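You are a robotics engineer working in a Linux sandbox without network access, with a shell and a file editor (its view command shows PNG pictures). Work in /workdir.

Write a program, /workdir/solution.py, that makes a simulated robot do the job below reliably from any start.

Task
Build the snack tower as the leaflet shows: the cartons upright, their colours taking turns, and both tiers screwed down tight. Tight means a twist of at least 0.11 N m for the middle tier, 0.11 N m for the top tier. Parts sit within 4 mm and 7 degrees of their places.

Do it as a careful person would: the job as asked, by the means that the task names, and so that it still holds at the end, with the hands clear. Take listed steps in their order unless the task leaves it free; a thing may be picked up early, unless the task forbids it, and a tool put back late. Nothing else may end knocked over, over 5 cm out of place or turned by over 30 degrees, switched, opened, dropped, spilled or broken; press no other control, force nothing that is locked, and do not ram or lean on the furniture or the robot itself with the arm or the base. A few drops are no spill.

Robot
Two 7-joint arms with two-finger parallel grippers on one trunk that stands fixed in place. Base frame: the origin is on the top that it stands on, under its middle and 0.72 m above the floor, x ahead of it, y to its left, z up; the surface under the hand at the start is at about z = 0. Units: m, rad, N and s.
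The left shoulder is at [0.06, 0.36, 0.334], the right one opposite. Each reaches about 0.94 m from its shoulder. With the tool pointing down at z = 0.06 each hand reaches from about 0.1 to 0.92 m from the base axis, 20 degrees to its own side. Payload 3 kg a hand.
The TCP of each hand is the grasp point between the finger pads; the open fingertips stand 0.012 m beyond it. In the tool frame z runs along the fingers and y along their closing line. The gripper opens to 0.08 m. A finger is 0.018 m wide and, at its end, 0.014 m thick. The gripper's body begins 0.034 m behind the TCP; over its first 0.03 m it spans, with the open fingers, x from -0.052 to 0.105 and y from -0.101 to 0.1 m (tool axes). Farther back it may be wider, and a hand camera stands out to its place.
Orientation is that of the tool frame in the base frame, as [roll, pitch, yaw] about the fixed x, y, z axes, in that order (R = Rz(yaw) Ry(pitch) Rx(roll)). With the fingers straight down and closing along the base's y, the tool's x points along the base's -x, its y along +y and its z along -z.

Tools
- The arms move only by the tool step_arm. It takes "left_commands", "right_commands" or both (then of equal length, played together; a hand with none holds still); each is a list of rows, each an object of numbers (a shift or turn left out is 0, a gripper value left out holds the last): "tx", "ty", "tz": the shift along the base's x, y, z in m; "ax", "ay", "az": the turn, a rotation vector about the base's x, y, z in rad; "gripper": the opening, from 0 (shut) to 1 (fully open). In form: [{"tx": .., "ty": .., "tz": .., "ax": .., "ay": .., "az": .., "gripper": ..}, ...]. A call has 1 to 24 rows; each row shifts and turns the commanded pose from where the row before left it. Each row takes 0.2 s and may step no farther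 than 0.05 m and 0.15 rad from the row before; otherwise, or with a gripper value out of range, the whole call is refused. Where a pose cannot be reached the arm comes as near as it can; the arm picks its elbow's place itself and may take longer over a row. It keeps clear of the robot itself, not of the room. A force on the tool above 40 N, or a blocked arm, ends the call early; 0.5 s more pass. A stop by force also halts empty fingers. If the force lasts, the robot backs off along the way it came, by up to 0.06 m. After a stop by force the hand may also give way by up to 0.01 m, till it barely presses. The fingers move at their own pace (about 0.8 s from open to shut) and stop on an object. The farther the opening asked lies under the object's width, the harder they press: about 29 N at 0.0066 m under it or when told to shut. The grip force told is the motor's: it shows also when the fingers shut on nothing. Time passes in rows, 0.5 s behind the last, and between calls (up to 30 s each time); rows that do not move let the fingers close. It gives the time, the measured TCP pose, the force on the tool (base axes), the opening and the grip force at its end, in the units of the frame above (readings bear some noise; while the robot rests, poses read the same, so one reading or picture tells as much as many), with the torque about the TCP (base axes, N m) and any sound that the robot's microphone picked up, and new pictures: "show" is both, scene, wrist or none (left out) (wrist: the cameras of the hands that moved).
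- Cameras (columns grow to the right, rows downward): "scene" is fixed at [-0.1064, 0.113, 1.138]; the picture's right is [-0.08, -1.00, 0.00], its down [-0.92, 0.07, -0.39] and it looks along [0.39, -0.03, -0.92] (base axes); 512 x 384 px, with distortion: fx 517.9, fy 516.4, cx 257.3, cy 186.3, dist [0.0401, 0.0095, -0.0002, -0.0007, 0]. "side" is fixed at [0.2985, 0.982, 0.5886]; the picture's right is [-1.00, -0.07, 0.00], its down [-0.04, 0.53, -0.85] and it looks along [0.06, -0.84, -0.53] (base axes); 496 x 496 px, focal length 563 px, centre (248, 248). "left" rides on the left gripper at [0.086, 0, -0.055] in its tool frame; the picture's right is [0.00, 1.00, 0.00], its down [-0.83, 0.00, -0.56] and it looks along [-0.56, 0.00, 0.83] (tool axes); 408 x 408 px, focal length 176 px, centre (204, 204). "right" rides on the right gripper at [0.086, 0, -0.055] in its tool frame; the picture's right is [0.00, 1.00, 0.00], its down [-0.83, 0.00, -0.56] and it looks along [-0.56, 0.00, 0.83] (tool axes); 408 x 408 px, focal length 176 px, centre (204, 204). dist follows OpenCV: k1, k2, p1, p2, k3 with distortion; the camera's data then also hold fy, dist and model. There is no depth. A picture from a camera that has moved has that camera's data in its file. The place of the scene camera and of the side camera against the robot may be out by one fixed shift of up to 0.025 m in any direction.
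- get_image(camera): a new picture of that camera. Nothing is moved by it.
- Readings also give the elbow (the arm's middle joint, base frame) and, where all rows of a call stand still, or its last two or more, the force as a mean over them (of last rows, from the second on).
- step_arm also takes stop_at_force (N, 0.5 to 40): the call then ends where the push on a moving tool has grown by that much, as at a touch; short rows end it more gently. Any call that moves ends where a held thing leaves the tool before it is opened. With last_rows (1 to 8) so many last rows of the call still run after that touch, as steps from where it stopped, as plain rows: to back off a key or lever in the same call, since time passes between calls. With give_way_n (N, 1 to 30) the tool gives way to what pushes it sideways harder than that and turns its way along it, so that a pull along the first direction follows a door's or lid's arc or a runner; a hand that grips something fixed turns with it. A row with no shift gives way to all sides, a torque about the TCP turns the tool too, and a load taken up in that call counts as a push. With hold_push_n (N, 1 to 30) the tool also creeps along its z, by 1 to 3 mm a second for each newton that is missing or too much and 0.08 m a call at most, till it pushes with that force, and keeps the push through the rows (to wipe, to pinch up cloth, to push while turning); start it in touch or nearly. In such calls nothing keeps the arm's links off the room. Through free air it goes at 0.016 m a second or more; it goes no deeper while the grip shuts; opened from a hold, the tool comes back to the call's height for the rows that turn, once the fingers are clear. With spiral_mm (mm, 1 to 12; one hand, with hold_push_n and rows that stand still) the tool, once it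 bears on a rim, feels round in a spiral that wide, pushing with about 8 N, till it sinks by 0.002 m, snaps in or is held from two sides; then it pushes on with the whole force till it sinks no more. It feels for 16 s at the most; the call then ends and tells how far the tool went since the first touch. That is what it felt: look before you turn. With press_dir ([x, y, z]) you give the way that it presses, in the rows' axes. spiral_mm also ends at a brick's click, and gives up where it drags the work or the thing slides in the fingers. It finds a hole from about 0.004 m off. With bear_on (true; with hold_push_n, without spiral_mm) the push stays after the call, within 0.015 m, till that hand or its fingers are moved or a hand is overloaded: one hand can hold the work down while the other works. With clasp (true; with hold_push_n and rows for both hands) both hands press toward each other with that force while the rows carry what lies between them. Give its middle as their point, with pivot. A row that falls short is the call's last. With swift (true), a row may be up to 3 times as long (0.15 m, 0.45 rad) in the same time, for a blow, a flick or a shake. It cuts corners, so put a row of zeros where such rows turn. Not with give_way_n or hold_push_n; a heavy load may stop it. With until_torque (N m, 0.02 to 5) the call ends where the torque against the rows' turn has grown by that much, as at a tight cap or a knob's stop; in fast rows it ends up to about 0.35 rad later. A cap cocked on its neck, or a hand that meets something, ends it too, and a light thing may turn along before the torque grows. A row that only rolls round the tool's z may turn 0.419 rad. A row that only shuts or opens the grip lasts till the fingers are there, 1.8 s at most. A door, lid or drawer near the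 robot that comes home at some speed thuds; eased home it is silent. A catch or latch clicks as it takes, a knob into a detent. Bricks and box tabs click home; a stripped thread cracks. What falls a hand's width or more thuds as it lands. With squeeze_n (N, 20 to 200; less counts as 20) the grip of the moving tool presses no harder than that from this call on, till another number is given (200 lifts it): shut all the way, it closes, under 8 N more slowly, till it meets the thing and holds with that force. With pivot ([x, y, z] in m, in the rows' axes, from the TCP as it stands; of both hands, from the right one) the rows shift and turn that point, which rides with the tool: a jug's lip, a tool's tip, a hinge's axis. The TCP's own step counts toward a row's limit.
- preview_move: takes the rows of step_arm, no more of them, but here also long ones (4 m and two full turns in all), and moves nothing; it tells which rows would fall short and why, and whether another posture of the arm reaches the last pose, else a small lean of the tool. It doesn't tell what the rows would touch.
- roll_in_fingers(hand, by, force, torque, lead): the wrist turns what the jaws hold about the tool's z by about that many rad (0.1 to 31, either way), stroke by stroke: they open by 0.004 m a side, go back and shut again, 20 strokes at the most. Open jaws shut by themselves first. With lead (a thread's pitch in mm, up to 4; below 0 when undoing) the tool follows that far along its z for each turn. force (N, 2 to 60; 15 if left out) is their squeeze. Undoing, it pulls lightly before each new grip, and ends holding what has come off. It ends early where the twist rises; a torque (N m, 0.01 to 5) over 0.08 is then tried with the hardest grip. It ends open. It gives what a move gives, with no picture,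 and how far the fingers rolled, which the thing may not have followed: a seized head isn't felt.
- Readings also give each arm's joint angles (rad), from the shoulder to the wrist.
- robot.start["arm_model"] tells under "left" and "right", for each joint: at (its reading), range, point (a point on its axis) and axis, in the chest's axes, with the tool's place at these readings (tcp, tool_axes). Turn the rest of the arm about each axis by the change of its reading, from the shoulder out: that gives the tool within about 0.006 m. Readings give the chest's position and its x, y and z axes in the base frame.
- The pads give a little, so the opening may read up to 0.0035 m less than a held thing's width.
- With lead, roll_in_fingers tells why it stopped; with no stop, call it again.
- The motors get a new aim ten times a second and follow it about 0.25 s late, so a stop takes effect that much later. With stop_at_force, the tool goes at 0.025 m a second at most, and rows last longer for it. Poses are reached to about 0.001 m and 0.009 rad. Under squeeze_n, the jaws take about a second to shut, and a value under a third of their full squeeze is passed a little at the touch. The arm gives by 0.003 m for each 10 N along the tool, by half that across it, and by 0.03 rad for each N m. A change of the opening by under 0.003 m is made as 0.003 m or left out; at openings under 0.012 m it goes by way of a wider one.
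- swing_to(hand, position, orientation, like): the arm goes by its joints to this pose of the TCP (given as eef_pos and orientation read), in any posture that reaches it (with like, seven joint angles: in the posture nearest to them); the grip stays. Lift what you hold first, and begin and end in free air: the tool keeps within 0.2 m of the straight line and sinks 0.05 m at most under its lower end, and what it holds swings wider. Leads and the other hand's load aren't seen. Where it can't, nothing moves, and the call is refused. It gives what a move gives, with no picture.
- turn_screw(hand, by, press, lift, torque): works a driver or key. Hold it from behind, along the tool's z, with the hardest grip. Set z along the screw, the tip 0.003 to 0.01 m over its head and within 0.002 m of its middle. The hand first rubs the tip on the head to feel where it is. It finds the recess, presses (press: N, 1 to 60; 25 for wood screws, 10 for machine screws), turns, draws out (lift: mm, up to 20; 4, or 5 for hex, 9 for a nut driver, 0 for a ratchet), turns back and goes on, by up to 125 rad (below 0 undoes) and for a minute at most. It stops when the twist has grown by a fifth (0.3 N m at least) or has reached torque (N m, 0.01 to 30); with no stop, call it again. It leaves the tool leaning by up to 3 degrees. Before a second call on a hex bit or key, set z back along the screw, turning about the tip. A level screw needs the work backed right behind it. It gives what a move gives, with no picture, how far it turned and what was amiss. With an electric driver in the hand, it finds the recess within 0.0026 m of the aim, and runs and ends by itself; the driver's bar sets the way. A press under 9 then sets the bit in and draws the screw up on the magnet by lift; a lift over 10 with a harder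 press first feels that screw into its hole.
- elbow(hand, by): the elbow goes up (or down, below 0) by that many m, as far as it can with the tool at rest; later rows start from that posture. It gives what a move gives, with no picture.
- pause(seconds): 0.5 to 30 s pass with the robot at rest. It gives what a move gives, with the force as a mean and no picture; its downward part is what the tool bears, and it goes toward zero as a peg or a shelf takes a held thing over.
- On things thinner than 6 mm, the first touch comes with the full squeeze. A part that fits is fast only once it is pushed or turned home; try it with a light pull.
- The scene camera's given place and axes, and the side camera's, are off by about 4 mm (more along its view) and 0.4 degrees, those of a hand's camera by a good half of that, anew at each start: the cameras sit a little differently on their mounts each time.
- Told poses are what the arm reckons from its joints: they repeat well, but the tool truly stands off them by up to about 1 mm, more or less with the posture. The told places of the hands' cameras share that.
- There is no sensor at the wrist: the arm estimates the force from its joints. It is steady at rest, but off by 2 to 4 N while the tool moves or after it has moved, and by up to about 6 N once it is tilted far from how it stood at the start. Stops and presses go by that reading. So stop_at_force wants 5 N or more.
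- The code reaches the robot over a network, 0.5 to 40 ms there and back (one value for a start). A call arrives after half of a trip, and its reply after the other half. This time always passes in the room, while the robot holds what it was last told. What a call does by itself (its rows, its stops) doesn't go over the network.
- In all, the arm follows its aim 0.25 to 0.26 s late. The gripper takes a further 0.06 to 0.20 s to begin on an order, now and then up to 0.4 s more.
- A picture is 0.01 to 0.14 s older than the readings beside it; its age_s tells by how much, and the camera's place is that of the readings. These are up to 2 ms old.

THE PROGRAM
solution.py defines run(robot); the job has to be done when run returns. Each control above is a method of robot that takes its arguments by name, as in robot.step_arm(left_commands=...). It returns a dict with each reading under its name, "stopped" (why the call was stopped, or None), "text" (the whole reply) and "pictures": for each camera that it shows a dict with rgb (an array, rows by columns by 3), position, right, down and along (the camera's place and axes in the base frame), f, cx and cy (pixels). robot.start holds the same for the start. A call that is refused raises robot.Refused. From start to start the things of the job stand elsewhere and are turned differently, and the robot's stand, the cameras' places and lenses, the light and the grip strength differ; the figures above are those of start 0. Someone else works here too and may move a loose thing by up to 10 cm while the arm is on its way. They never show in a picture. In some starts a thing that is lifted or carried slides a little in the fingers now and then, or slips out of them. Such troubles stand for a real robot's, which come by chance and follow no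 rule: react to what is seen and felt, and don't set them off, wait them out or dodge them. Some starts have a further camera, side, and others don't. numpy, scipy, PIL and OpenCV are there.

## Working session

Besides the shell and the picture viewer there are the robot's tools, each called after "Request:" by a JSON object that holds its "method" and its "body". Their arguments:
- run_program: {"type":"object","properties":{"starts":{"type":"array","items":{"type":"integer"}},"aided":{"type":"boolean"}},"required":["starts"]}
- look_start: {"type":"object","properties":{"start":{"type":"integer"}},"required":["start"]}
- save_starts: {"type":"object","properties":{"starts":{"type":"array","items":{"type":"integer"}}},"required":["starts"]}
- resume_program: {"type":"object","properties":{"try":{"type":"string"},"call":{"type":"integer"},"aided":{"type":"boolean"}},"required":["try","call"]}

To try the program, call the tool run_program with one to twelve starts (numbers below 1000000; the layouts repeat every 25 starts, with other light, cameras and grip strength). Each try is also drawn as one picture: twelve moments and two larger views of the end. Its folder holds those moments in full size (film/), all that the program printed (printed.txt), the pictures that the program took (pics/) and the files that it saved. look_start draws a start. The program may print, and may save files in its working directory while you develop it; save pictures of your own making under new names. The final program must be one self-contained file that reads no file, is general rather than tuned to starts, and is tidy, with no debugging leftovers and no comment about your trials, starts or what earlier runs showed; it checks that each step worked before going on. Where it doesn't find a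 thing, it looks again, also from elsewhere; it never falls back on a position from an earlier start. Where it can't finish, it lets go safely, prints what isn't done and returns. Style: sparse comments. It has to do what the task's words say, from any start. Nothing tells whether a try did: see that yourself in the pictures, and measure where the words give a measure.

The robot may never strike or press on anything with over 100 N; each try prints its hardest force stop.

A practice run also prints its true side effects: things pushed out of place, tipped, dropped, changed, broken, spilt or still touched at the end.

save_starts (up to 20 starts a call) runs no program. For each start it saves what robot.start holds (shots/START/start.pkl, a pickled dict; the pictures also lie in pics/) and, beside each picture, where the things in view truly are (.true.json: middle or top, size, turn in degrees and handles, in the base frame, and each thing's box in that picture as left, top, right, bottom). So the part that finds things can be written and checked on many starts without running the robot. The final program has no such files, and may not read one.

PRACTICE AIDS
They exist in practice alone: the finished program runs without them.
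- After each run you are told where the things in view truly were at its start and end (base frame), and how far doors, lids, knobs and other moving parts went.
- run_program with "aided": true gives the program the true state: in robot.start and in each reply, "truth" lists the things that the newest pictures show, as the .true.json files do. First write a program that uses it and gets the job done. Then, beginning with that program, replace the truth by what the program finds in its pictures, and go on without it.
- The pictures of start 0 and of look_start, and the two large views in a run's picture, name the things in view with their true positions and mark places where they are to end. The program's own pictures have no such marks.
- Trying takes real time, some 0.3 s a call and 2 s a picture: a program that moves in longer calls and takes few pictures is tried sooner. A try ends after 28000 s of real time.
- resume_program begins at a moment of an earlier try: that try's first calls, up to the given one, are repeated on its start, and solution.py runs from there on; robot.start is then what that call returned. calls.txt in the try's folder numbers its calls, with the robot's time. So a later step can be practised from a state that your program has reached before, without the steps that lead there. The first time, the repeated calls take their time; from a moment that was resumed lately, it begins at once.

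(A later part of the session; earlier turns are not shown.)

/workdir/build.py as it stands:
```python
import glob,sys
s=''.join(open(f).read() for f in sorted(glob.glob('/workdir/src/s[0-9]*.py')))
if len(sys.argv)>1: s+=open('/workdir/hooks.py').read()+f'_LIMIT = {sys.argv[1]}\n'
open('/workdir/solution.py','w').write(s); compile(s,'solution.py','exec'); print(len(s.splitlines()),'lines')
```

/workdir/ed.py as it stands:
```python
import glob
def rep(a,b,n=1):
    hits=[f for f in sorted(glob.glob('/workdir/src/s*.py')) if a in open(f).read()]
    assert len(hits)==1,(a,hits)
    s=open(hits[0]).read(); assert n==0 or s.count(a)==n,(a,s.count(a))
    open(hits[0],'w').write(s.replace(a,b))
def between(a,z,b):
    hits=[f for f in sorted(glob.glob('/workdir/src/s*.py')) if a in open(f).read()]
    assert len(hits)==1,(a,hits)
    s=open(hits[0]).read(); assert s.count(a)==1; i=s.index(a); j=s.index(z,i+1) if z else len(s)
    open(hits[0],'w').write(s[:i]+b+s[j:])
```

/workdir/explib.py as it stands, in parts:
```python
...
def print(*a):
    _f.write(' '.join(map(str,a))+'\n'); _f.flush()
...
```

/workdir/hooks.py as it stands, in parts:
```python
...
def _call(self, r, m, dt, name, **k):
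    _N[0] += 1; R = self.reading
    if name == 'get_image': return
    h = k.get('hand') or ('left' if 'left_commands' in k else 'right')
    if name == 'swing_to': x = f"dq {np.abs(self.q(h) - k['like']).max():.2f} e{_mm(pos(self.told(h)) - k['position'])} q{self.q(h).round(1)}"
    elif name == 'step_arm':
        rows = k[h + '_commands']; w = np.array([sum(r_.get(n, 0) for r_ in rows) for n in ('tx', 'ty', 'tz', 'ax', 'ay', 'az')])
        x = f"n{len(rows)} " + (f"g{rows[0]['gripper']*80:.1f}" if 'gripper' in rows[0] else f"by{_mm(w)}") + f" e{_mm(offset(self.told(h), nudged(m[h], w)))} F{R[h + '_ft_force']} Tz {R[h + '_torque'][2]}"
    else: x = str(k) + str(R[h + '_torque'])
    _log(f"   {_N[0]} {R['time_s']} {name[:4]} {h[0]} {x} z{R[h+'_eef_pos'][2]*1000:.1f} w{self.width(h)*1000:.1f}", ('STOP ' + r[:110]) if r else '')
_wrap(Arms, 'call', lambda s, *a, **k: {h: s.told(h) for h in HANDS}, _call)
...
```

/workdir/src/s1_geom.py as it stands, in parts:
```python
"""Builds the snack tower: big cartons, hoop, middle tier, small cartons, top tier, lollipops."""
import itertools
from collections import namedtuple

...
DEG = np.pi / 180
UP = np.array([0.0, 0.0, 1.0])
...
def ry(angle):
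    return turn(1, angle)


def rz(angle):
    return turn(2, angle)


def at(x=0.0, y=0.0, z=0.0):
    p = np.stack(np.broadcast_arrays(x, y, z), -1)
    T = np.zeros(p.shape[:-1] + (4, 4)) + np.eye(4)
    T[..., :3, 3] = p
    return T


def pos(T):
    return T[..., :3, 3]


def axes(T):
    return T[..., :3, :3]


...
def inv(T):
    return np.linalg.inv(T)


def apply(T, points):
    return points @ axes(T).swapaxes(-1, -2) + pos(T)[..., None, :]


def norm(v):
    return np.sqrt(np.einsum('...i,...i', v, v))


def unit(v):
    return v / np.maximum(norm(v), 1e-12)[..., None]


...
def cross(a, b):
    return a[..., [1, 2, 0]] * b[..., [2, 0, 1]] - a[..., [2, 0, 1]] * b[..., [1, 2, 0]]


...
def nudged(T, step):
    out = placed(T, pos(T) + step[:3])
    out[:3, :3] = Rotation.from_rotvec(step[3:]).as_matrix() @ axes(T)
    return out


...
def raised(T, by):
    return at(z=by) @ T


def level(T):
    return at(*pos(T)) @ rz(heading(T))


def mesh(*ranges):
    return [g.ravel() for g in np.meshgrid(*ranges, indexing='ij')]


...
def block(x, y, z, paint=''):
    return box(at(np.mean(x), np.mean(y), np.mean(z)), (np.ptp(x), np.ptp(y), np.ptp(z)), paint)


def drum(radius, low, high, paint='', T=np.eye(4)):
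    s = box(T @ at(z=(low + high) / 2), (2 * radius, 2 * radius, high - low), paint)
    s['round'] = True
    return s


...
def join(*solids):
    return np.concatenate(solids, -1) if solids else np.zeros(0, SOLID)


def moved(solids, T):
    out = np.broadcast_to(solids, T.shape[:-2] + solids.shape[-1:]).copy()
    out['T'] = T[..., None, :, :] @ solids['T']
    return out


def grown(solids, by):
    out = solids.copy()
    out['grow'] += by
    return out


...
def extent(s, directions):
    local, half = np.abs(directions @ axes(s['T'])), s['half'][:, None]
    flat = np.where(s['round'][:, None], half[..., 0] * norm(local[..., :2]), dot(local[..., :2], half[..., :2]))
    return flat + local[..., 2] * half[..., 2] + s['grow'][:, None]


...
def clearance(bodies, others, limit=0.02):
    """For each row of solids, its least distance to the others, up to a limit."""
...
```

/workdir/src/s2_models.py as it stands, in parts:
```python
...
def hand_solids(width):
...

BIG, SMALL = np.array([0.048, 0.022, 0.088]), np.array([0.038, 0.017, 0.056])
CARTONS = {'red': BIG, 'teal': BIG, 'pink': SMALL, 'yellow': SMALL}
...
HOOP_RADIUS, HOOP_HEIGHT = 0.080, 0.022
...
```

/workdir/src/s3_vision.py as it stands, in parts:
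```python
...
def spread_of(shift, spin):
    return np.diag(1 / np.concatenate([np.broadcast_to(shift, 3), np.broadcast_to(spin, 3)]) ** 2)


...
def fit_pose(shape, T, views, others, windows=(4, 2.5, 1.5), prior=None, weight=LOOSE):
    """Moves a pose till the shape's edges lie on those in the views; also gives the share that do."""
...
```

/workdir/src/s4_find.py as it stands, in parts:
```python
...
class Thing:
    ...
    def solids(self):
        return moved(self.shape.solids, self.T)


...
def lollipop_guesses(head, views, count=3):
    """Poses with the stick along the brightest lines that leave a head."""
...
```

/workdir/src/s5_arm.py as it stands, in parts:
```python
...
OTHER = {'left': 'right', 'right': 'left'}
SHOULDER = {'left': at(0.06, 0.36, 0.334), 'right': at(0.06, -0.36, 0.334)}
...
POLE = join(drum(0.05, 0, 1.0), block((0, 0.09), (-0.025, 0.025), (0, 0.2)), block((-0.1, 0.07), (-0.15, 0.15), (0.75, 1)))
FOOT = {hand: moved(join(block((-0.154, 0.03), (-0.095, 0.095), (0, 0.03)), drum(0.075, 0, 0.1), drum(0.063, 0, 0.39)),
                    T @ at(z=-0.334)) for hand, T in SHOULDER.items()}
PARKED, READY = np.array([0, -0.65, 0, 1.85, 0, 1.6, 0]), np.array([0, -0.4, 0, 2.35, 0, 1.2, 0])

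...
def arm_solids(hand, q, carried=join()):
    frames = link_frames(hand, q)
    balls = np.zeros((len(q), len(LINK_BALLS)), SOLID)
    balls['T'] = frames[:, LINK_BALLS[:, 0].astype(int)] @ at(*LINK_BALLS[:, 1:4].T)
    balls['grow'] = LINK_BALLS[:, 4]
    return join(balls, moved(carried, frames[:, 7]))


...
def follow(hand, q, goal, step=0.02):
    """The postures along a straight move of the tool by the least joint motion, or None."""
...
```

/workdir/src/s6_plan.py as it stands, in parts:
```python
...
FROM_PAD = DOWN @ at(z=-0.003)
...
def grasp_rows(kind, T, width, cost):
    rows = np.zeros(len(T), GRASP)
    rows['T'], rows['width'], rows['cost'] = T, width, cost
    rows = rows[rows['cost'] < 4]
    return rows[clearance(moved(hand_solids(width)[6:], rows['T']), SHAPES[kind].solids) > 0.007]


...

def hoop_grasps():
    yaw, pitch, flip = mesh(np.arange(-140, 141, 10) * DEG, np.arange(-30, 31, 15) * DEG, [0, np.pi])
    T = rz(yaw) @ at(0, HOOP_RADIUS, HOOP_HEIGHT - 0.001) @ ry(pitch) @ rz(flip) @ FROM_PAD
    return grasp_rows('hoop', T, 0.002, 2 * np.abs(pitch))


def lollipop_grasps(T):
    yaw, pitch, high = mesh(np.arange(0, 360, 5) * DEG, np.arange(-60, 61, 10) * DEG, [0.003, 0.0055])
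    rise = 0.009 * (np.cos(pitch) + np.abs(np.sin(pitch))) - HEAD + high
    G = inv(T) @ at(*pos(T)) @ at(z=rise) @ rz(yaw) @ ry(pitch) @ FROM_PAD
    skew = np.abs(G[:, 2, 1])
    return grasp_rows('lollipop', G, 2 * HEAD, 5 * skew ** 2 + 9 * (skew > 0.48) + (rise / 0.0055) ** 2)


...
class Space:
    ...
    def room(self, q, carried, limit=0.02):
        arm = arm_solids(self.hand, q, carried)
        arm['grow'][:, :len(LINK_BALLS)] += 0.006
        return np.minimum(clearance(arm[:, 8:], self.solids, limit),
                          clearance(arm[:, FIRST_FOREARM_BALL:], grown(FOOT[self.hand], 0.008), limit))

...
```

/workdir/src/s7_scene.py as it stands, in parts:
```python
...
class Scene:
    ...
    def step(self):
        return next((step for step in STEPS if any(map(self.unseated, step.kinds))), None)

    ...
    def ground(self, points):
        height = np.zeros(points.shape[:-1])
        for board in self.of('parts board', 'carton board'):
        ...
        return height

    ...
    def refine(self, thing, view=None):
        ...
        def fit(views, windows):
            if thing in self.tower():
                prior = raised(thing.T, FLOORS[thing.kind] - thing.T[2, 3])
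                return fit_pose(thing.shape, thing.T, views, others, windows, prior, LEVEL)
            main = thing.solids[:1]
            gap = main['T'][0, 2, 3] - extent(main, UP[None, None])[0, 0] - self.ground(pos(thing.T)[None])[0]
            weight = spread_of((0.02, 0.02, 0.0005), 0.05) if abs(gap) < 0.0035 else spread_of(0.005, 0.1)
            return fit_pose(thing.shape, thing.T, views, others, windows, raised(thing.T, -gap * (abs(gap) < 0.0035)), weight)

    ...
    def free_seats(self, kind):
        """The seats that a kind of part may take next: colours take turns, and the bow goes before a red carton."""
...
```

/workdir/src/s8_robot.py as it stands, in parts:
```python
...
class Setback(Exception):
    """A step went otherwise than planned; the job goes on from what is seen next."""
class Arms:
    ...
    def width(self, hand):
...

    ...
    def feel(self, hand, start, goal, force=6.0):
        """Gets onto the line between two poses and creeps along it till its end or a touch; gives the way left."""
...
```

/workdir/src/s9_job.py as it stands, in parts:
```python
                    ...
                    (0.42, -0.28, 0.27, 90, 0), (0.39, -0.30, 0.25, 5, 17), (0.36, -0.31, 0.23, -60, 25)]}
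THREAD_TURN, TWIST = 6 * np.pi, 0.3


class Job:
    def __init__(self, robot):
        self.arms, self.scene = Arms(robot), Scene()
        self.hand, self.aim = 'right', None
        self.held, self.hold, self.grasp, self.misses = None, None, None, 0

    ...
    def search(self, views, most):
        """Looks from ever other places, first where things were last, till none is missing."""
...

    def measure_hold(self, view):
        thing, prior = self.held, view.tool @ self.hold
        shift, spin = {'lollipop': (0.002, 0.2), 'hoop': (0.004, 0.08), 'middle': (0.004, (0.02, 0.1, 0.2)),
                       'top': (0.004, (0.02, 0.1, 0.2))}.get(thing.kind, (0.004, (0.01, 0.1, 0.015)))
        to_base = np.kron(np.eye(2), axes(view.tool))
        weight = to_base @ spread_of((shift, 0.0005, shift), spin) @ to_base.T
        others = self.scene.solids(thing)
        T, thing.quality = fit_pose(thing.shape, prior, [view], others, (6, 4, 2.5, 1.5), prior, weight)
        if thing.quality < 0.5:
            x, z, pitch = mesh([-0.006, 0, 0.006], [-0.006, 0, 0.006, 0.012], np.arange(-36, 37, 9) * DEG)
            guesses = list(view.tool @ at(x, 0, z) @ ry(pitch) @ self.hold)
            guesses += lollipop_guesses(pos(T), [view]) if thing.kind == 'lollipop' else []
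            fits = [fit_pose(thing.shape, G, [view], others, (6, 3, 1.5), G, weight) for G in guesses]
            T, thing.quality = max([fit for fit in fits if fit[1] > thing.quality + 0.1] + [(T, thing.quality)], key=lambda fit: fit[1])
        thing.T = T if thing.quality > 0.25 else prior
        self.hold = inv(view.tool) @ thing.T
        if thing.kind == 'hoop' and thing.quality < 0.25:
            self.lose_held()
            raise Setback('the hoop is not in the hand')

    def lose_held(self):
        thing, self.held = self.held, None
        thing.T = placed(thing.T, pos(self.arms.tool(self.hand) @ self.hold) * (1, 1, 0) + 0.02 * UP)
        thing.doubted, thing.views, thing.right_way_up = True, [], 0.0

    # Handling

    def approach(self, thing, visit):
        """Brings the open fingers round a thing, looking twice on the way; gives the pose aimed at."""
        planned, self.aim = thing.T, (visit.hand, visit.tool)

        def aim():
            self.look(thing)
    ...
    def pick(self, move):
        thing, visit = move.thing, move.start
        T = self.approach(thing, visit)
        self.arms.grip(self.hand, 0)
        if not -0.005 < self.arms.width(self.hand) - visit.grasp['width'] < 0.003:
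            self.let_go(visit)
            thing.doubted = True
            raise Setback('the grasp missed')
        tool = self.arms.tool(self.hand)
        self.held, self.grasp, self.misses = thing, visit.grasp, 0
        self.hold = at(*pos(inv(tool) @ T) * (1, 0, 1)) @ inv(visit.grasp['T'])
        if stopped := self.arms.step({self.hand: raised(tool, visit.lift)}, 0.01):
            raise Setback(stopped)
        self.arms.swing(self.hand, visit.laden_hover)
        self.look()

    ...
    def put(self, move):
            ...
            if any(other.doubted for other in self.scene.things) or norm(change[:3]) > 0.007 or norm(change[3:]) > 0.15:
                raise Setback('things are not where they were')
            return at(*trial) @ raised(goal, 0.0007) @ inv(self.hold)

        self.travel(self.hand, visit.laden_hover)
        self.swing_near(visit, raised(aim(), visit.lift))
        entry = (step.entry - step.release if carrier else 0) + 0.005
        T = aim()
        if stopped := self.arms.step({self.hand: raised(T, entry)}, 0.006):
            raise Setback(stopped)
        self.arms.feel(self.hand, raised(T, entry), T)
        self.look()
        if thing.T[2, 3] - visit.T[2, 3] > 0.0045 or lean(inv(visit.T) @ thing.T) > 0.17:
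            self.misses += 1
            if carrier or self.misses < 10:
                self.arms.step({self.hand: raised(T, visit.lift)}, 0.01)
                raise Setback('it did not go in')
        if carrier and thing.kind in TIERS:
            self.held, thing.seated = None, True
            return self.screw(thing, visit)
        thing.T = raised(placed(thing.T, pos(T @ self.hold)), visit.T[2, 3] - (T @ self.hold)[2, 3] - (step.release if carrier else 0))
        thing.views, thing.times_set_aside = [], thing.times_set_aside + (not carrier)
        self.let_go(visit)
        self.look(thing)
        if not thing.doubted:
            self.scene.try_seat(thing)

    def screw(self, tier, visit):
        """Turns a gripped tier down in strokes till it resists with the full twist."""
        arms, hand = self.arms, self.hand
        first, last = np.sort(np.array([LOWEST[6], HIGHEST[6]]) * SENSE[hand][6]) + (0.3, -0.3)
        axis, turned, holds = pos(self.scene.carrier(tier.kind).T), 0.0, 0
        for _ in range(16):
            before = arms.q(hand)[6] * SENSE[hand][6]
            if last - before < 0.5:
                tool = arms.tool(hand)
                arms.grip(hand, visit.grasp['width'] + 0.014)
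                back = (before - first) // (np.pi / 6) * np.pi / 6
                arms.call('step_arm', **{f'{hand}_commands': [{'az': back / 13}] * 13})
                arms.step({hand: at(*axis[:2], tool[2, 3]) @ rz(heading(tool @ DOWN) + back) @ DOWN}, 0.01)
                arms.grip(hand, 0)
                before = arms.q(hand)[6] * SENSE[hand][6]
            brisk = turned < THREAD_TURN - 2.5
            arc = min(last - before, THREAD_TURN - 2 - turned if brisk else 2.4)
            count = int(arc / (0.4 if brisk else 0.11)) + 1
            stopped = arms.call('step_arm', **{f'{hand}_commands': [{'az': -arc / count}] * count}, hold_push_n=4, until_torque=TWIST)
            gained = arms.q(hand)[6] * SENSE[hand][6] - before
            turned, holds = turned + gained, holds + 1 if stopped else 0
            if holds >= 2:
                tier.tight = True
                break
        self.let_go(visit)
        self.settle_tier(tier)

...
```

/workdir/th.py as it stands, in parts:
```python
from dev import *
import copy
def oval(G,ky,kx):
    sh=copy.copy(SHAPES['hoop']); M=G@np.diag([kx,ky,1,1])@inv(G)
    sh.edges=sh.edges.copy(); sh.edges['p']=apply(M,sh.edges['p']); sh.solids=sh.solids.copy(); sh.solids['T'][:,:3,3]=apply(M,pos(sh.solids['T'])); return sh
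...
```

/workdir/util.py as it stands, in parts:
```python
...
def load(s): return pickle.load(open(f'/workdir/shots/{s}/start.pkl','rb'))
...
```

Request:
{"method": "run_program", "body": {"starts": [14], "aided": true}}

```text
start 14: the program ran to its end; ended at 24 s after 604 calls; force stops 0; side effects: none; picture: runs/010_start14/film.png
truly, at the start (base frame, m): gold tower base middle [0.341, 0.005, 0.062], turned -87.0 degrees; red biscuit carton middle [0.45, 0.439, 0.052], turned 102.0 degrees; teal biscuit carton middle [0.261, 0.371, 0.052], turned 87.0 degrees; red biscuit carton middle [0.505, 0.147, 0.047], turned 164.0 degrees; teal biscuit carton middle [0.248, 0.237, 0.052], turned -174.0 degrees; red biscuit carton middle [0.445, 0.371, 0.052], turned -120.0 degrees; teal biscuit carton middle [0.367, 0.406, 0.052], turned -5.0 degrees; pink sweet carton middle [0.402, 0.284, 0.036], turned 65.0 degrees; yellow sweet carton middle [0.264, 0.313, 0.036], turned 133.0 degrees; pink sweet carton middle [0.268, 0.44, 0.036], turned 99.0 degrees; yellow sweet carton middle [0.317, 0.181, 0.036], turned 46.0 degrees; purple ribbon hoop middle [0.467, -0.425, 0.019], turned -155.0 degrees; orange lollipop middle [0.237, -0.414, 0.007], turned -62.0 degrees; orange lollipop middle [0.431, -0.293, 0.015], turned 175.0 degrees; orange lollipop middle [0.354, -0.429, 0.015], turned -37.0 degrees; middle tier middle [0.296, -0.23, 0.047], turned 30.0 degrees
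truly, at the end (base frame, m): gold tower base middle [0.341, 0.005, 0.062], turned -87.0 degrees; red biscuit carton middle [0.45, 0.439, 0.052], turned 102.0 degrees; teal biscuit carton middle [0.261, 0.371, 0.052], turned 87.0 degrees; red biscuit carton middle [0.505, 0.147, 0.047], turned 164.0 degrees; teal biscuit carton middle [0.248, 0.237, 0.052], turned -174.0 degrees; red biscuit carton middle [0.445, 0.371, 0.052], turned -120.0 degrees; teal biscuit carton middle [0.367, 0.406, 0.052], turned -5.0 degrees; pink sweet carton middle [0.402, 0.284, 0.036], turned 65.0 degrees; yellow sweet carton middle [0.264, 0.313, 0.036], turned 133.0 degrees; pink sweet carton middle [0.268, 0.44, 0.036], turned 99.0 degrees; yellow sweet carton middle [0.317, 0.181, 0.036], turned 46.0 degrees; purple ribbon hoop middle [0.467, -0.425, 0.019], turned -155.0 degrees; orange lollipop middle [0.237, -0.414, 0.007], turned -62.0 degrees; orange lollipop middle [0.431, -0.293, 0.015], turned 175.0 degrees; orange lollipop middle [0.354, -0.429, 0.015], turned -37.0 degrees; middle tier middle [0.296, -0.23, 0.047], turned 30.0 degrees
```

```bash
cd /workdir && export OMP_NUM_THREADS=1; cat > tprev.py <<'E'
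from dev import *
import re, collections
D=pickle.load(open('runs/010_start14/prev.pkl','rb')); C=collections.Counter(); R=[]
for h,k,T,d,q,text in D:
    m=re.search(r'\(row (\d+): ([^;]*); short by ([\d.]+) m',text)
    C[k,m and m[2][:50],m and int(m[1])>2]+=1
    if m and int(m[1])>2 and 'meet' in m[2]:
        n=int(m[1])-2; s=n*.015-min(float(m[3]),.015); G=at(*-d*s)@T; p=follow(h,q,G)
        if p is None: continue
        A=arm_solids(h,p[-1:],hand_solids(.08))[0]
        obs={'own':FOOT[h],'other':FOOT[OTHER[h]],'pole':POLE,'oarm':arm_solids(OTHER[h],PARKED[None],hand_solids(.08))[0]}
        cl={n:clearance(A[(16 if n=='own' else 4):,None],o,.3) for n,o in obs.items()}; cl['upper']=clearance(A[20:,None],A[:11],.3)
        b=min(cl,key=lambda n:cl[n].min())
        R.append((b,k,m[2][14:],cl[b].min(),len(A)-len(cl[b])+cl[b].argmin(),h,p[-1]))
print(C)
for b in ('own','other','pole','oarm','upper'):
    r=[x for x in R if x[0]==b]
    for part in sorted(set(x[4] for x in r)):
        print(b,part,np.round(np.sort([x[3]*1000 for x in r if x[4]==part])).astype(int))
E
python tprev.py
```

```text
Counter({(0, "the arm would meet the robot's body", True): 138, (1, 'the arm would meet the other arm', True): 114, (2, "the arm would meet the robot's body", True): 111, (1, "the arm would meet the robot's body", True): 86, (2, None, None): 86, (0, 'joint 2, 4 at its end (1 is at the shoulder)', True): 32, (0, 'joint 4 at its end (1 is at the shoulder)', True): 27, (0, 'joint 4, 7 at its end (1 is at the shoulder)', True): 3, (2, 'the arm would meet the other arm', True): 2, (2, 'joint 7 at its end (1 is at the shoulder)', True): 1})
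own 25 [-1  1  8 13 24 26 26 29 30 36 37]
own 28 [ 5  6 13 19 20 21 22 22 27 27 28 29 29 32 39]
own 31 [13 13 17 21 22 23 24 27 28 29]
other 20 [-6 -4]
other 23 [-21   4]
other 25 [-11   3  27  28  28  29  29  30  30  30  36  39  43]
other 28 [-9 -7 -2  5 16 25 28 29 30 30 30 37 37 38 39 40 41]
other 31 [-16 -13 -10  -7  -3  -1   0   3   4   5   5  12  15  16  18  20  20  20  21  22  23  23  24  24  24  24  24  25  27  28  28  28  28  29  29  30  30  31  32  32  33  33
  35]
other 32 [-9 28 43]
other 33 [-16 -13  -9  -4  -3  -2   2   8  12  12  24  28  29  30  32  33]
other 34 [ 3 32]
pole 14 [40]
pole 17 [-9]
pole 18 [-40 -40 -12]
pole 20 [-58 -58 -58 -58 -58 -58 -58 -58 -58 -58 -58 -58 -58 -58 -58 -58 -58 -58 -58 -56 -56 -55 -55 -50 -46 -35 -30]
pole 21 [-60 -60 -60 -60 -60 -36]
pole 22 [-58 -58 -58 -38 -33]
pole 23 [-20  -6]
pole 25 [-7 -6]
pole 28 [-7]
pole 31 [-71 -70 -70 -67 -67 -66 -65 -61 -60 -60 -59 -58 -54 -54 -54 -53 -49 -48 -48 -47 -46 -45 -45 -44 -43 -41 -36 -36 -35 -35 -35 -31 -31 -30 -28 -28 -28 -28 -26 -25 -25 -22
 -19 -16 -13 -13 -12 -11  -9]
pole 32 [-48 -39 -35 -18 -13]
pole 33 [-24 -19 -19  -9]
pole 34 [-65 -51 -44 -43]
oarm 20 [-27 -14 -14 -14 -12 -11  -8  -7  -5  -4  -4  -4  -4  -3  -3  -2  -2  -2  -1   0   0   1   1   2   2   2   5   7   7   9   9  14  15  15  17  17  18  18  19  20  21]
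oarm 23 [-14  -8  -7  -6   4]
oarm 24 [5]
oarm 28 [-12  -8]
oarm 31 [-19 -18 -16 -12  -9  -7  -5  -4  -1  -1  -1   0   1   2]
oarm 32 [-12  -3  -2  -1   1   1   3]
oarm 33 [-20 -16  -8  -6  -4  -4  -3  -2  -2  -2   1   4   4   6  25]
oarm 34 [-19 -11 -11  -4  10]
oarm 35 [2]
```

```bash
cd /workdir && export OMP_NUM_THREADS=1; sed -i 's/^print(C)/if __name__!="__main__": C=0/; s/^for b in (.own.,.other.,.pole.,.oarm.,.upper.):/for b in ():/' tprev.py; python - <<'E'
from tprev import *
S=[]
for b,k,why,c,part,h,q in R:
    if k<2 and 'body' in why:
        A=arm_solids(h,q[None],hand_solids(.08))[0][16:]; S.append(moved(A,inv(SHOULDER[h if k==0 else OTHER[h]]@at(z=-.334))))
S=np.array(S); print(len(S))
from scipy.optimize import minimize
for name,f,x0 in (('drum',lambda x:grown(drum(x[0],0,x[1],T=at(x[3])),x[2]),[.08,.14,.02,0]),('box',lambda x:grown(block((-.15,x[0]),(-x[3],x[3]),(0,x[1])),x[2]),[.08,.14,.02,.09])):
    r=minimize(lambda x:np.abs(clearance(S,f(x),.2)).mean(),x0,method='Nelder-Mead',options=dict(maxfev=300,initial_simplex=np.vstack([x0,x0+np.eye(4)*.015])))
    print(name,r.x,r.fun,np.percentile(clearance(S,f(r.x),.2),[0,5,25,75,95,100]))
    A=arm_solids('right',np.array([[0.74, 0.892, 0.632, 1.611, -0.721, 0.508, 0.145]]),hand_solids(.037))[:,16:]; print(clearance(moved(A[0],inv(SHOULDER['left']@at(z=-.334)))[None],f(r.x),.2))
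E
```

```text
123
drum [0.0526 0.1436 0.0363 0.0124] 0.00450995198024047 [-0.0126 -0.0092 -0.004   0.0033  0.007   0.0405]
[-0.0023]
box [0.0162 0.1208 0.0857 0.0037] 0.004340511751124183 [-0.014  -0.0092 -0.004   0.0027  0.0085  0.0313]
[0.0006]
```

```bash
cd /workdir && export OMP_NUM_THREADS=1; cat src/s4_find.py
```

```text
# ---------------------------------------------------------------- finding things

CELL = 0.003
GRID_X, GRID_Y = np.arange(0.0, 0.72, CELL), np.arange(-0.78, 0.80, CELL)
LEVEL = spread_of((0.02, 0.02, 0.0004), (0.003, 0.003, 0.4))
NEARLY_LEVEL = spread_of((0.02, 0.02, 0.003), (0.04, 0.04, 0.4))
HUES = {'red': (-10, 14, 0.42), 'pink': (-55, -10, 0.25), 'teal': (130, 197, 0.27), 'yellow': (36, 60, 0.56),
        'orange': (4, 26, 0.56)}


class Thing:
    def __init__(self, kind, T, quality=1.0, views=()):
        self.kind, self.shape, self.T, self.quality = kind, SHAPES[kind], T, quality
        self.views, self.doubted, self.seated, self.tight = list(views), False, False, False
        self.right_way_up, self.times_set_aside = 0.0, 0

    @property
    def solids(self):
        return moved(self.shape.solids, self.T)


def solids_of(things):
    return join(*[thing.solids for thing in things])


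def hidden(view, points, solids):
    eye = pos(view.T)
    enter, leave = ray_spans(eye, points - eye, join(solids, view.blockers))
    return ((enter < leave) & (leave > 0) & (enter < 0.99)).any(1)


def best_views(views, point, count, solids=join()):
    """The views that show a point largest."""
    sizes = []
    for view in views:
        pixel, depth = view.project(point[None])
        sizes.append(1 / depth[0] if view.shows(pixel)[0] and not hidden(view, point[None], solids)[0] else 0)
    sizes = np.array(sizes) / [norm(pos(view.T) - point) for view in views]
    return [views[k] for k in np.argsort(-sizes)[:count] if sizes[k] > 0]


def cover(view, solids):
    """A mask of the pixels that solids take up."""
    mask = np.zeros(view.rgb.shape[:2], np.uint8)
    n = sphere_points(40)
    for s in solids:
        corner = np.sign(n) if not s['round'] else np.c_[unit(n[:, :2]), np.sign(n[:, 2])]
        pixels, depth = view.project(apply(s['T'], corner * s['half'] + n * s['grow'] * 1.06))
        if (depth > 0.02).sum() > 3:
            cv2.fillConvexPoly(mask, cv2.convexHull(np.round(pixels[depth > 0.02]).astype(np.int32)), 1)
    return mask > 0


def unblocked(view):
    mask = ~cover(view, view.blockers)
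    mask[BODY_ROW:] = False
    return mask


def on_plane(view, image, z, xs=GRID_X, ys=GRID_Y):
    """A picture laid on a level plane; zero where it doesn't reach."""
    K = np.array([[view.f, 0, view.centre[0]], [0, view.f, view.centre[1]], [0, 0, 1]])
    plane = np.stack([(0, ys[1] - ys[0], 0), (xs[1] - xs[0], 0, 0), (xs[0], ys[0], z) - pos(view.T)], 1)
    flat = cv2.warpPerspective(image, K @ axes(view.T).T @ plane, (len(ys), len(xs)),
                               flags=cv2.INTER_LINEAR | cv2.WARP_INVERSE_MAP)
    x, y = xs[:, None] - view.T[0, 3], ys - view.T[1, 3]
    flat[(x * x + y * y > 0.42 ** 2) | (x * view.T[0, 2] + y * view.T[1, 2] < (view.T[2, 3] - z) * view.T[2, 2])] = 0
    return flat


def outline_matches(kind, views, others, height, yaws, owners=(0,), count=3):
    """Level poses at which the upper edges of some of a shape's solids show up best."""
    shape = SHAPES[kind]
    e = shape.edges[np.isin(shape.edges['owner'], owners) & ((shape.edges['a'] + shape.edges['b'])[:, 2] > 0.9)]
    e = e[dot(e['a'], e['p']) > 0] if kind == 'hoop' else e
    e = e[::max(1, len(e) // 48)]
    ways = around(16)[:, :2, 0]
    steps, seen = np.zeros((8, len(GRID_X), len(GRID_Y)), np.float32), 0.7
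    for view in views:
        tone = np.log(view.rgb + 10) @ np.float32(TONES[shape.solids['paint'][owners[0]]])
        valid = np.float32(unblocked(view) & ~cover(view, others))
        tone, valid = cv2.split(on_plane(view, np.dstack([tone, valid]), height + e['p'][0, 2]))
        valid = cv2.erode(np.float32(valid > 0.99), np.ones((3, 3)))
        slope = [cv2.Sobel(tone, cv2.CV_32F, 1 - k, k) * valid / 3 for k in (1, 0)]
        steps += np.clip(-np.tensordot(np.float32(ways[:8]), slope, 1), -1, 1)
        seen = seen + valid
    pad = int(shape.radius / CELL) + 2
    steps = np.pad(np.concatenate([steps, -steps]) / seen, ((0, 0), (pad, pad), (pad, pad)))
    scores = np.zeros((len(yaws), len(GRID_X), len(GRID_Y)), np.float32)
    for score, yaw in zip(scores, yaws):
        cells = np.round(apply(rz(yaw), e['p']) / CELL).astype(int) + pad
        for (i, j, _), k in zip(cells, (apply(rz(yaw), e['a'] + e['b'])[:, :2] @ ways.T).argmax(1)):
            score += steps[k, i:i + len(GRID_X), j:j + len(GRID_Y)]
    poses = []
    for _ in range(count):
        k, i, j = np.unravel_index(scores.argmax(), scores.shape)
        poses.append(at(GRID_X[i], GRID_Y[j], height) @ rz(yaws[k]))
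        scores[:, max(i - 5, 0):i + 6, max(j - 5, 0):j + 6] = -1e9
    return poses


def best_fit(kind, poses, views, others, windows=(4, 2.5, 1.5), weight=LOOSE, count=5):
    things = []
    for T in poses:
        near = views if SHAPES[kind].radius > 0.15 else best_views(views, pos(T), count)
        things.append(Thing(kind, *fit_pose(SHAPES[kind], T, near, others, windows, weight=weight), near))
    return max(things, key=lambda thing: thing.quality)


def mean_tone(views, paint, points):
    total, count = 0.0, 1e-6
    for view in views:
        pixels = view.project(points)[0]
        total = total + np.log(lookup(view.rgb, pixels) + 10) @ TONES[paint] * view.shows(pixels)
        count = count + view.shows(pixels)
    return total / count + np.zeros(points.shape[:-1])


def with_best_heading(thing):
    """The pose turned so that the pockets, holes or bow lie where the views show them."""
    if thing.kind == 'hoop':
        paint, marks = 'purple', np.stack(mesh(np.linspace(-0.021, 0.021, 9), [-0.086, -0.091], [0.011, 0.018]), 1)
    else:
        e, solids = thing.shape.edges, thing.shape.solids
        e = e[(solids['paint'][e['owner']] == 'brown') & ((e['a'] + e['b'])[:, 2] > 0.9)]
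        paint, marks = 'brown', e['p'] - 0.001 * (e['a'] + e['b'])
    poses = thing.T @ around(180)
    return poses[mean_tone(thing.views, paint, apply(poses, marks)).mean(1).argmax()]


def find_round(kind, views, others):
    weight = LEVEL if kind == 'base' else NEARLY_LEVEL
    found = []
    for T in outline_matches(kind, views, others, 0 if kind == 'base' else BOARD, [0], range(24 if kind == 'hoop' else 1)):
        thing = Thing(kind, T, views=best_views(views, pos(T), 5))
        for windows in ((4, 2.5), (2.5, 1.5, 1.5)):
            thing = best_fit(kind, [with_best_heading(thing)], views, others, windows, weight)
        found.append(thing)
        if thing.quality > 0.6:
            break
    return max(found, key=lambda thing: thing.quality)


def find_straight(kind, views, others):
    if kind == 'holder':
        poses = outline_matches(kind, views, others, BOARD, np.arange(-30, 31, 2) * DEG, (1, 2, 3), 8)
        return best_fit(kind, poses, views, others, weight=LEVEL)
    yaws = [0] if kind == 'side table' else np.arange(-21, 22, 1.5) * DEG
    return best_fit(kind, outline_matches(kind, views, others, 0, yaws), views, others, (9, 5, 2.5), LEVEL)


def paint_masks(view):
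    hue, saturation, value = cv2.split(cv2.cvtColor(view.rgb, cv2.COLOR_RGB2HSV))
    return {paint: ((hue - low) % 360 < high - low) & (saturation > least) & (value * saturation > 20)
            for paint, (low, high, least) in HUES.items()}


def paint_volume(paint, views, others):
    """On a grid over the table: positive where all views show this paint, negative where one looks through."""
    heights = np.arange(0, 0.135, CELL)
    images, rough = [], 0
    for view in views:
        masks = paint_masks(view)
        own = cv2.morphologyEx(np.uint8(masks[paint]), cv2.MORPH_CLOSE, np.ones((5, 5)))
        own[cover(view, grown(others[others['paint'] == paint], 0.002))] = 0
        unsure = np.uint8(np.any(list(masks.values()), 0) | cover(view, others[others['paint'] == 'beige']))
        for contour in cv2.findContours(own, cv2.RETR_EXTERNAL, cv2.CHAIN_APPROX_SIMPLE)[0]:
            cv2.fillPoly(own, [contour], 1)
            cv2.fillConvexPoly(unsure, cv2.convexHull(contour), 1)
        unsure = cv2.morphologyEx(unsure, cv2.MORPH_CLOSE, np.ones((9, 9))) | cv2.dilate(own, np.ones((5, 5)))
        images.append(np.float32(np.dstack([own, (1 - own) * (1 - 0.9 * unsure)]) * unblocked(view)[..., None]))
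        rough = rough + np.array([on_plane(view, images[-1], z, GRID_X[::2], GRID_Y[::2]) for z in heights[3::3]])
    likely = np.argwhere((rough[..., 0] > 1.5) & (rough[..., 0] > 2 * rough[..., 1]))[:, 1:] * 2
    if not len(likely):
        return np.zeros((1, 1, 1), np.float32), np.zeros(3)
    low, high = np.maximum(likely.min(0) - 16, 0), likely.max(0) + 16
    xs, ys = GRID_X[low[0]:high[0]], GRID_Y[low[1]:high[1]]
    votes = np.stack([sum(on_plane(view, image, z, xs, ys) for view, image in zip(views, images)) for z in heights], 2)
    volume = np.maximum((votes[..., 0] - 3 * votes[..., 1] - 0.7) / (votes.sum(-1) + 1), -0.6)
    return volume, np.array([xs[0], ys[0], 0])


def in_volume(volume, corner, points):
    cells = np.round((points - corner) / CELL).astype(int)
    inside = ((cells >= 0) & (cells < volume.shape)).all(-1)
    return np.where(inside, volume[tuple(np.moveaxis(cells * inside[..., None], -1, 0))], -0.6)


def carve(volume, corner, solids):
    cells = np.argwhere(volume > -0.3)
    points = cells * CELL + corner
    for k in range(len(solids)):
        inside = norm(nearest_in(solids[k:k + 1], points) - points) <= solids['grow'][k] + 1e-9
        volume[tuple(cells[inside].T)] = -0.3


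def carton_guesses(size, volume, corner, seed, count=4):
    """Poses near a seed at which a box takes in most of the paint."""
    poses = np.array([rz(yaw) @ ry(tip) @ rz(roll) for tip in np.arange(0, 91, 15) * DEG
                      for yaw in np.linspace(0, 2 * np.pi, int(23 * np.sin(tip)) + 1, endpoint=False)
                      for roll in np.arange(0, 180, 15) * DEG if tip < 1.5 or yaw < 3.1])
    grid = np.stack(mesh([-0.4, 0, 0.4], [-0.33, 0.33], [-0.44, -0.15, 0.15, 0.44]), 1) * size
    moves = np.vstack([np.zeros(3), np.eye(3), -np.eye(3)])
    centres = np.tile(seed, (len(poses), 1))
    first = np.stack(mesh([-0.22, 0, 0.22], [0], np.linspace(-0.36, 0.36, 5)), 1) * size
    for shifts, keep in ((first, 500), (moves * 0.005, 300), (moves * 0.004, 200), (moves * 0.003, 100), (moves * 0.002, 100)):
        tried = centres[:, None] + apply(poses, shifts)
        scores = in_volume(volume, corner, tried[:, :, None] + apply(poses, grid)[:, None]).mean(2)
        rise = np.abs(poses[:, None, 2, :3])
        scores += 0.06 * (rise.max(2) > 0.99) - np.clip(5 * np.abs(tried[..., 2] - rise @ size / 2 - 0.004), 0.02, 0.08)
        order = np.argsort(-scores.max(1))[:keep]
        poses, centres = poses[order], tried[order, scores[order].argmax(1)]
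    guesses = []
    for T, score in zip(placed(poses, centres), scores.max(1)[order]):
        if score > 0 and all(np.abs(np.diag(axes(T).T @ axes(G))).min() < 0.93 or norm(pos(T) - pos(G)) > 0.012
                             for G in guesses[:count]):
            guesses.append(T)
    return guesses[:count]


def lollipop_guesses(head, views, count=3):
    """Poses with the stick along the brightest lines that leave a head."""
    yaw, tip = mesh(np.arange(0, 360, 3) * DEG, np.array([0, 40, 55, 63, 70, 76, 82, 89, 96, 104]) * DEG)
    poses = at(*head) @ rz(yaw) @ ry(tip)
    sticks = apply(poses, -np.linspace(0.026, STICK - 0.004, 8)[:, None] * UP)
    scores = np.zeros(len(poses))
    for view in views:
        aside = 0.0045 * unit(cross(poses[:, None, :3, 2], sticks - pos(view.T)))
        left, middle, right = mean_tone([view], 'white', np.stack([sticks - aside, sticks, sticks + aside]))
        scores += np.clip(middle - np.maximum(left, right), 0, 1).mean(1)
    guesses = []
    for _ in range(count):
        guesses.append(poses[scores.argmax()])
        scores[poses[:, :3, 2] @ guesses[-1][:3, 2] > 0.95] = -1
    return guesses


def find_painted(kind, wanted, views, others):
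    """Up to so many cartons or lollipops of a kind, apart from those among the other solids."""
    volume, corner = paint_volume('orange' if kind == 'lollipop' else kind, views, others)
    carve(volume, corner, others[others['paint'] != 'brown'])
    found = []
    for _ in range(wanted + 5):
        smooth = ndimage.uniform_filter(volume, 4 if kind == 'lollipop' else 6, mode='constant')
        if smooth.max() < 0.05 or sum(thing.quality > 0.55 for thing in found) >= wanted:
            break
        seed = np.array(np.unravel_index(smooth.argmax(), smooth.shape)) * CELL + corner - CELL / 2
        if kind == 'lollipop':
            guesses = lollipop_guesses(seed, best_views(views, seed, 5))
        else:
            guesses = carton_guesses(CARTONS[kind], volume, corner, seed)
        taken = ball(seed, 0.018)
        if guesses:
            thing = best_fit(kind, guesses, views, join(others, solids_of(found)), (5, 3, 2))
            core = thing.shape.solids[0]
            inside = in_volume(volume, corner, apply(thing.T, sphere_points(60) * (0.9 * core['half'] + 0.5 * core['grow'])))
            thing.quality *= np.clip(0.6 + 1.3 * inside.mean(), 0, 1)
            if thing.quality > 0.3 and clearance(thing.solids[None], solids_of(found))[0] > -0.004:
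                found.append(thing)
                taken = join(ball(seed, 0.008), grown(thing.solids, 0.002))
        carve(volume, corner, taken)
    return sorted(found, key=lambda thing: -thing.quality)[:wanted]


def print_evidence(carton, views, others):
    """Positive where the pale disc of the print lies toward the carton's -z, as on an upright one."""
    size, total = CARTONS[carton.kind], 0.0
    for view in views:
        toward = (pos(view.T) - pos(carton.T)) @ axes(carton.T)
        spots = np.stack(mesh([-0.2, 0, 0.2], [np.sign(toward[1]) / 2], [0.11, 0.16, 0.21, 0.26]), 1) * size
        spots = apply(carton.T, np.vstack([spots, spots * (1, 1, -1)]))
        shown = (view.shows(view.project(spots)[0]) & ~hidden(view, spots, others)).reshape(2, -1).all(0)
        upper, lower = mean_tone([view], carton.kind, spots).reshape(2, -1)
        total += (np.clip(upper - lower, -1, 1) * shown).mean() * max(abs(unit(toward)[1]) - 0.12, 0) * 0.25 / norm(toward)
    return total
```

```bash
cd /workdir && export OMP_NUM_THREADS=1; python - <<'E'
from ed import *
between("FOOT = {hand","PARKED, READY",'''FOOT = {hand: moved(join(block((-0.154, 0.03), (-0.095, 0.095), (0, 0.03)), drum(0.071, 0, 0.39),
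                         grown(drum(0.053, 0, 0.144, T=at(0.012)), 0.044)), T @ at(z=-0.334))
        for hand, T in SHOULDER.items()}
''')
rep("grown(FOOT[self.hand], 0.008)","FOOT[self.hand]")
rep('''BIG, SMALL = np''','''def squashed(shape, grasp, share):
    """A soft shape pressed to a share of its size along the closing line of a grasp."""
    out, press = copy.deepcopy(shape), grasp @ np.diag([1, share, 1, 1]) @ inv(grasp)
    out.edges['p'], out.solids['T'][:, :3, 3] = apply(press, shape.edges['p']), apply(press, pos(shape.solids['T']))
    return out


BIG, SMALL = np''')
rep("import itertools\n","import copy\nimport itertools\n")
between("def hoop_grasps","def lollipop_grasps",'''def hoop_grasps():
    yaw, pitch, flip = mesh(np.arange(-150, 151, 15) * DEG, np.arange(-30, 31, 15) * DEG, [0, np.pi])
    T = rz(yaw) @ at(0, HOOP_RADIUS, HOOP_HEIGHT - 0.002) @ ry(pitch) @ rz(flip) @ FROM_PAD
    return grasp_rows('hoop', T, 0.002, 2 * np.abs(pitch) + 1.5 * np.abs(np.cos(3 * yaw)))


''')
between("    def measure_hold","    def lose_held",'''    def measure_hold(self, view):
        """Finds how the thing sits in the fingers: as it did, unless the picture clearly shows it slid."""
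        def fit(shape, T, shift, spin):
            to_base = np.kron(np.eye(2), axes(view.tool))
            weight = to_base @ spread_of((shift, 0.0005, shift), np.minimum(spin, sway)) @ to_base.T
            return fit_pose(shape, T, [view], others, (6, 4, 2.5, 1.5)[2 * (shift < 0.001):], T, weight) + (shape,)

        def best(fits):
            return max(fits, key=lambda found: found[1])

        thing, others, before = self.held, self.scene.solids(self.held), view.tool @ self.settled_hold
        sway = SWAY.get(thing.kind, (0.01, 0.1, 0.015))
        shapes = [thing.shape]
        if thing.kind == 'hoop':
            shapes = [squashed(thing.shape, inv(self.settled_hold), share) for share in np.linspace(0.68, 1, 17)]
        T, quality, shape = best(fit(shape, before, 0.0007, 0.02 + 0.1 * (thing.kind == 'lollipop')) for shape in shapes)
        guesses = [T, view.tool @ self.hold]
        if quality < 0.55:
            x, z, pitch = mesh([-0.006, 0, 0.006], [-0.006, 0, 0.006, 0.012], np.arange(-36, 37, 9) * DEG)
            guesses += list(view.tool @ at(x, 0, z) @ ry(pitch) @ self.settled_hold)
            guesses += lollipop_guesses(pos(T), [view]) if thing.kind == 'lollipop' else []
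        slid = best(fit(shape, guess, 0.003, 0.2) for guess in guesses)
        if slid[1] > max(quality + 0.1, 0.4):
            T, quality = slid[:2]
            self.settled_hold = inv(view.tool) @ T
        thing.T, thing.quality = T if quality > 0.25 else before, quality
        self.hold = inv(view.tool) @ thing.T
        if thing.kind == 'hoop' and quality < 0.25 and self.arms.width(self.hand) < 0.001:
            self.lose_held()
            raise Setback('the hoop is not in the hand')

''')
rep("THREAD_TURN, TWIST = 6 * np.pi, 0.3\n","""# How freely things other than cartons turn about the tool's axes between the pads.
SWAY = {'lollipop': 0.2, 'hoop': (0.012, 0.08, 0.03), 'middle': (0.02, 0.1, 0.2), 'top': (0.02, 0.1, 0.2)}
# The hoop's way over the cartons, far side first: its middle's shift from the hand, its rise and its dip.
HOOKING = ((0.018, 0.033, 14), (0.018, 0.004, 14), (-0.001, 0.008, 14), (-0.003, 0.0, 2.5), (-0.0005, -0.003, 2.5))
THREAD_TURN, TWIST = 6 * np.pi, 0.3
""")
rep("self.held, self.hold, self.grasp, self.misses = None, None, None, 0","self.held = self.hold = self.settled_hold = self.grasp = None\n        self.misses = 0")
rep("        self.hold = at(*pos(inv(tool) @ T)","        self.hold = self.settled_hold = at(*pos(inv(tool) @ T)")
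rep('''        if stopped := self.arms.step({self.hand: raised(T, entry)}, 0.006):
            raise Setback(stopped)
        self.arms.feel(self.hand, raised(T, entry), T)
''','''        if carrier and thing.kind == 'hoop':
            self.hook(T @ self.hold)
        elif not self.arms.step({self.hand: raised(T, entry)}, 0.006):
            self.arms.feel(self.hand, raised(T, entry), T)
''')
rep('''    def screw(self''','''    def hook(self, goal):
        far = unit(pos(goal - goal @ inv(self.hold)) * (1, 1, 0))
        for shift, rise, dip in HOOKING:
            T = nudged(goal, np.r_[shift * far + rise * UP, dip * DEG * cross(UP, far)]) @ inv(self.hold)
            if self.arms.step({self.hand: T}, 0.005, 0.05, stop_at_force=8):
                break

    def screw(self''')
rep('''            gap = main['T'][0, 2, 3] - extent(main, UP[None, None])[0, 0] - self.ground(pos(thing.T)[None])[0]
''','''            gap = main['T'][0, 2, 3] - extent(main, UP[None, None])[0, 0] - self.ground(pos(thing.T)[None])[0]
            gap = min([gap] + [off[2] for off in pos(thing.T - self.free_seats(thing.kind)) if norm(off) < 0.008], key=abs)
''')
rep("thing.times_set_aside + (not carrier)\n","thing.times_set_aside + (not carrier)\n        thing.T = level(thing.T) if carrier else thing.T\n")
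E
sed -i "s/('STOP ' + r\[:110\]) if r else '')/('STOP ' + r[10:70]) if r else '')/" hooks.py
python build.py 2400
```

```text
2005 lines
```

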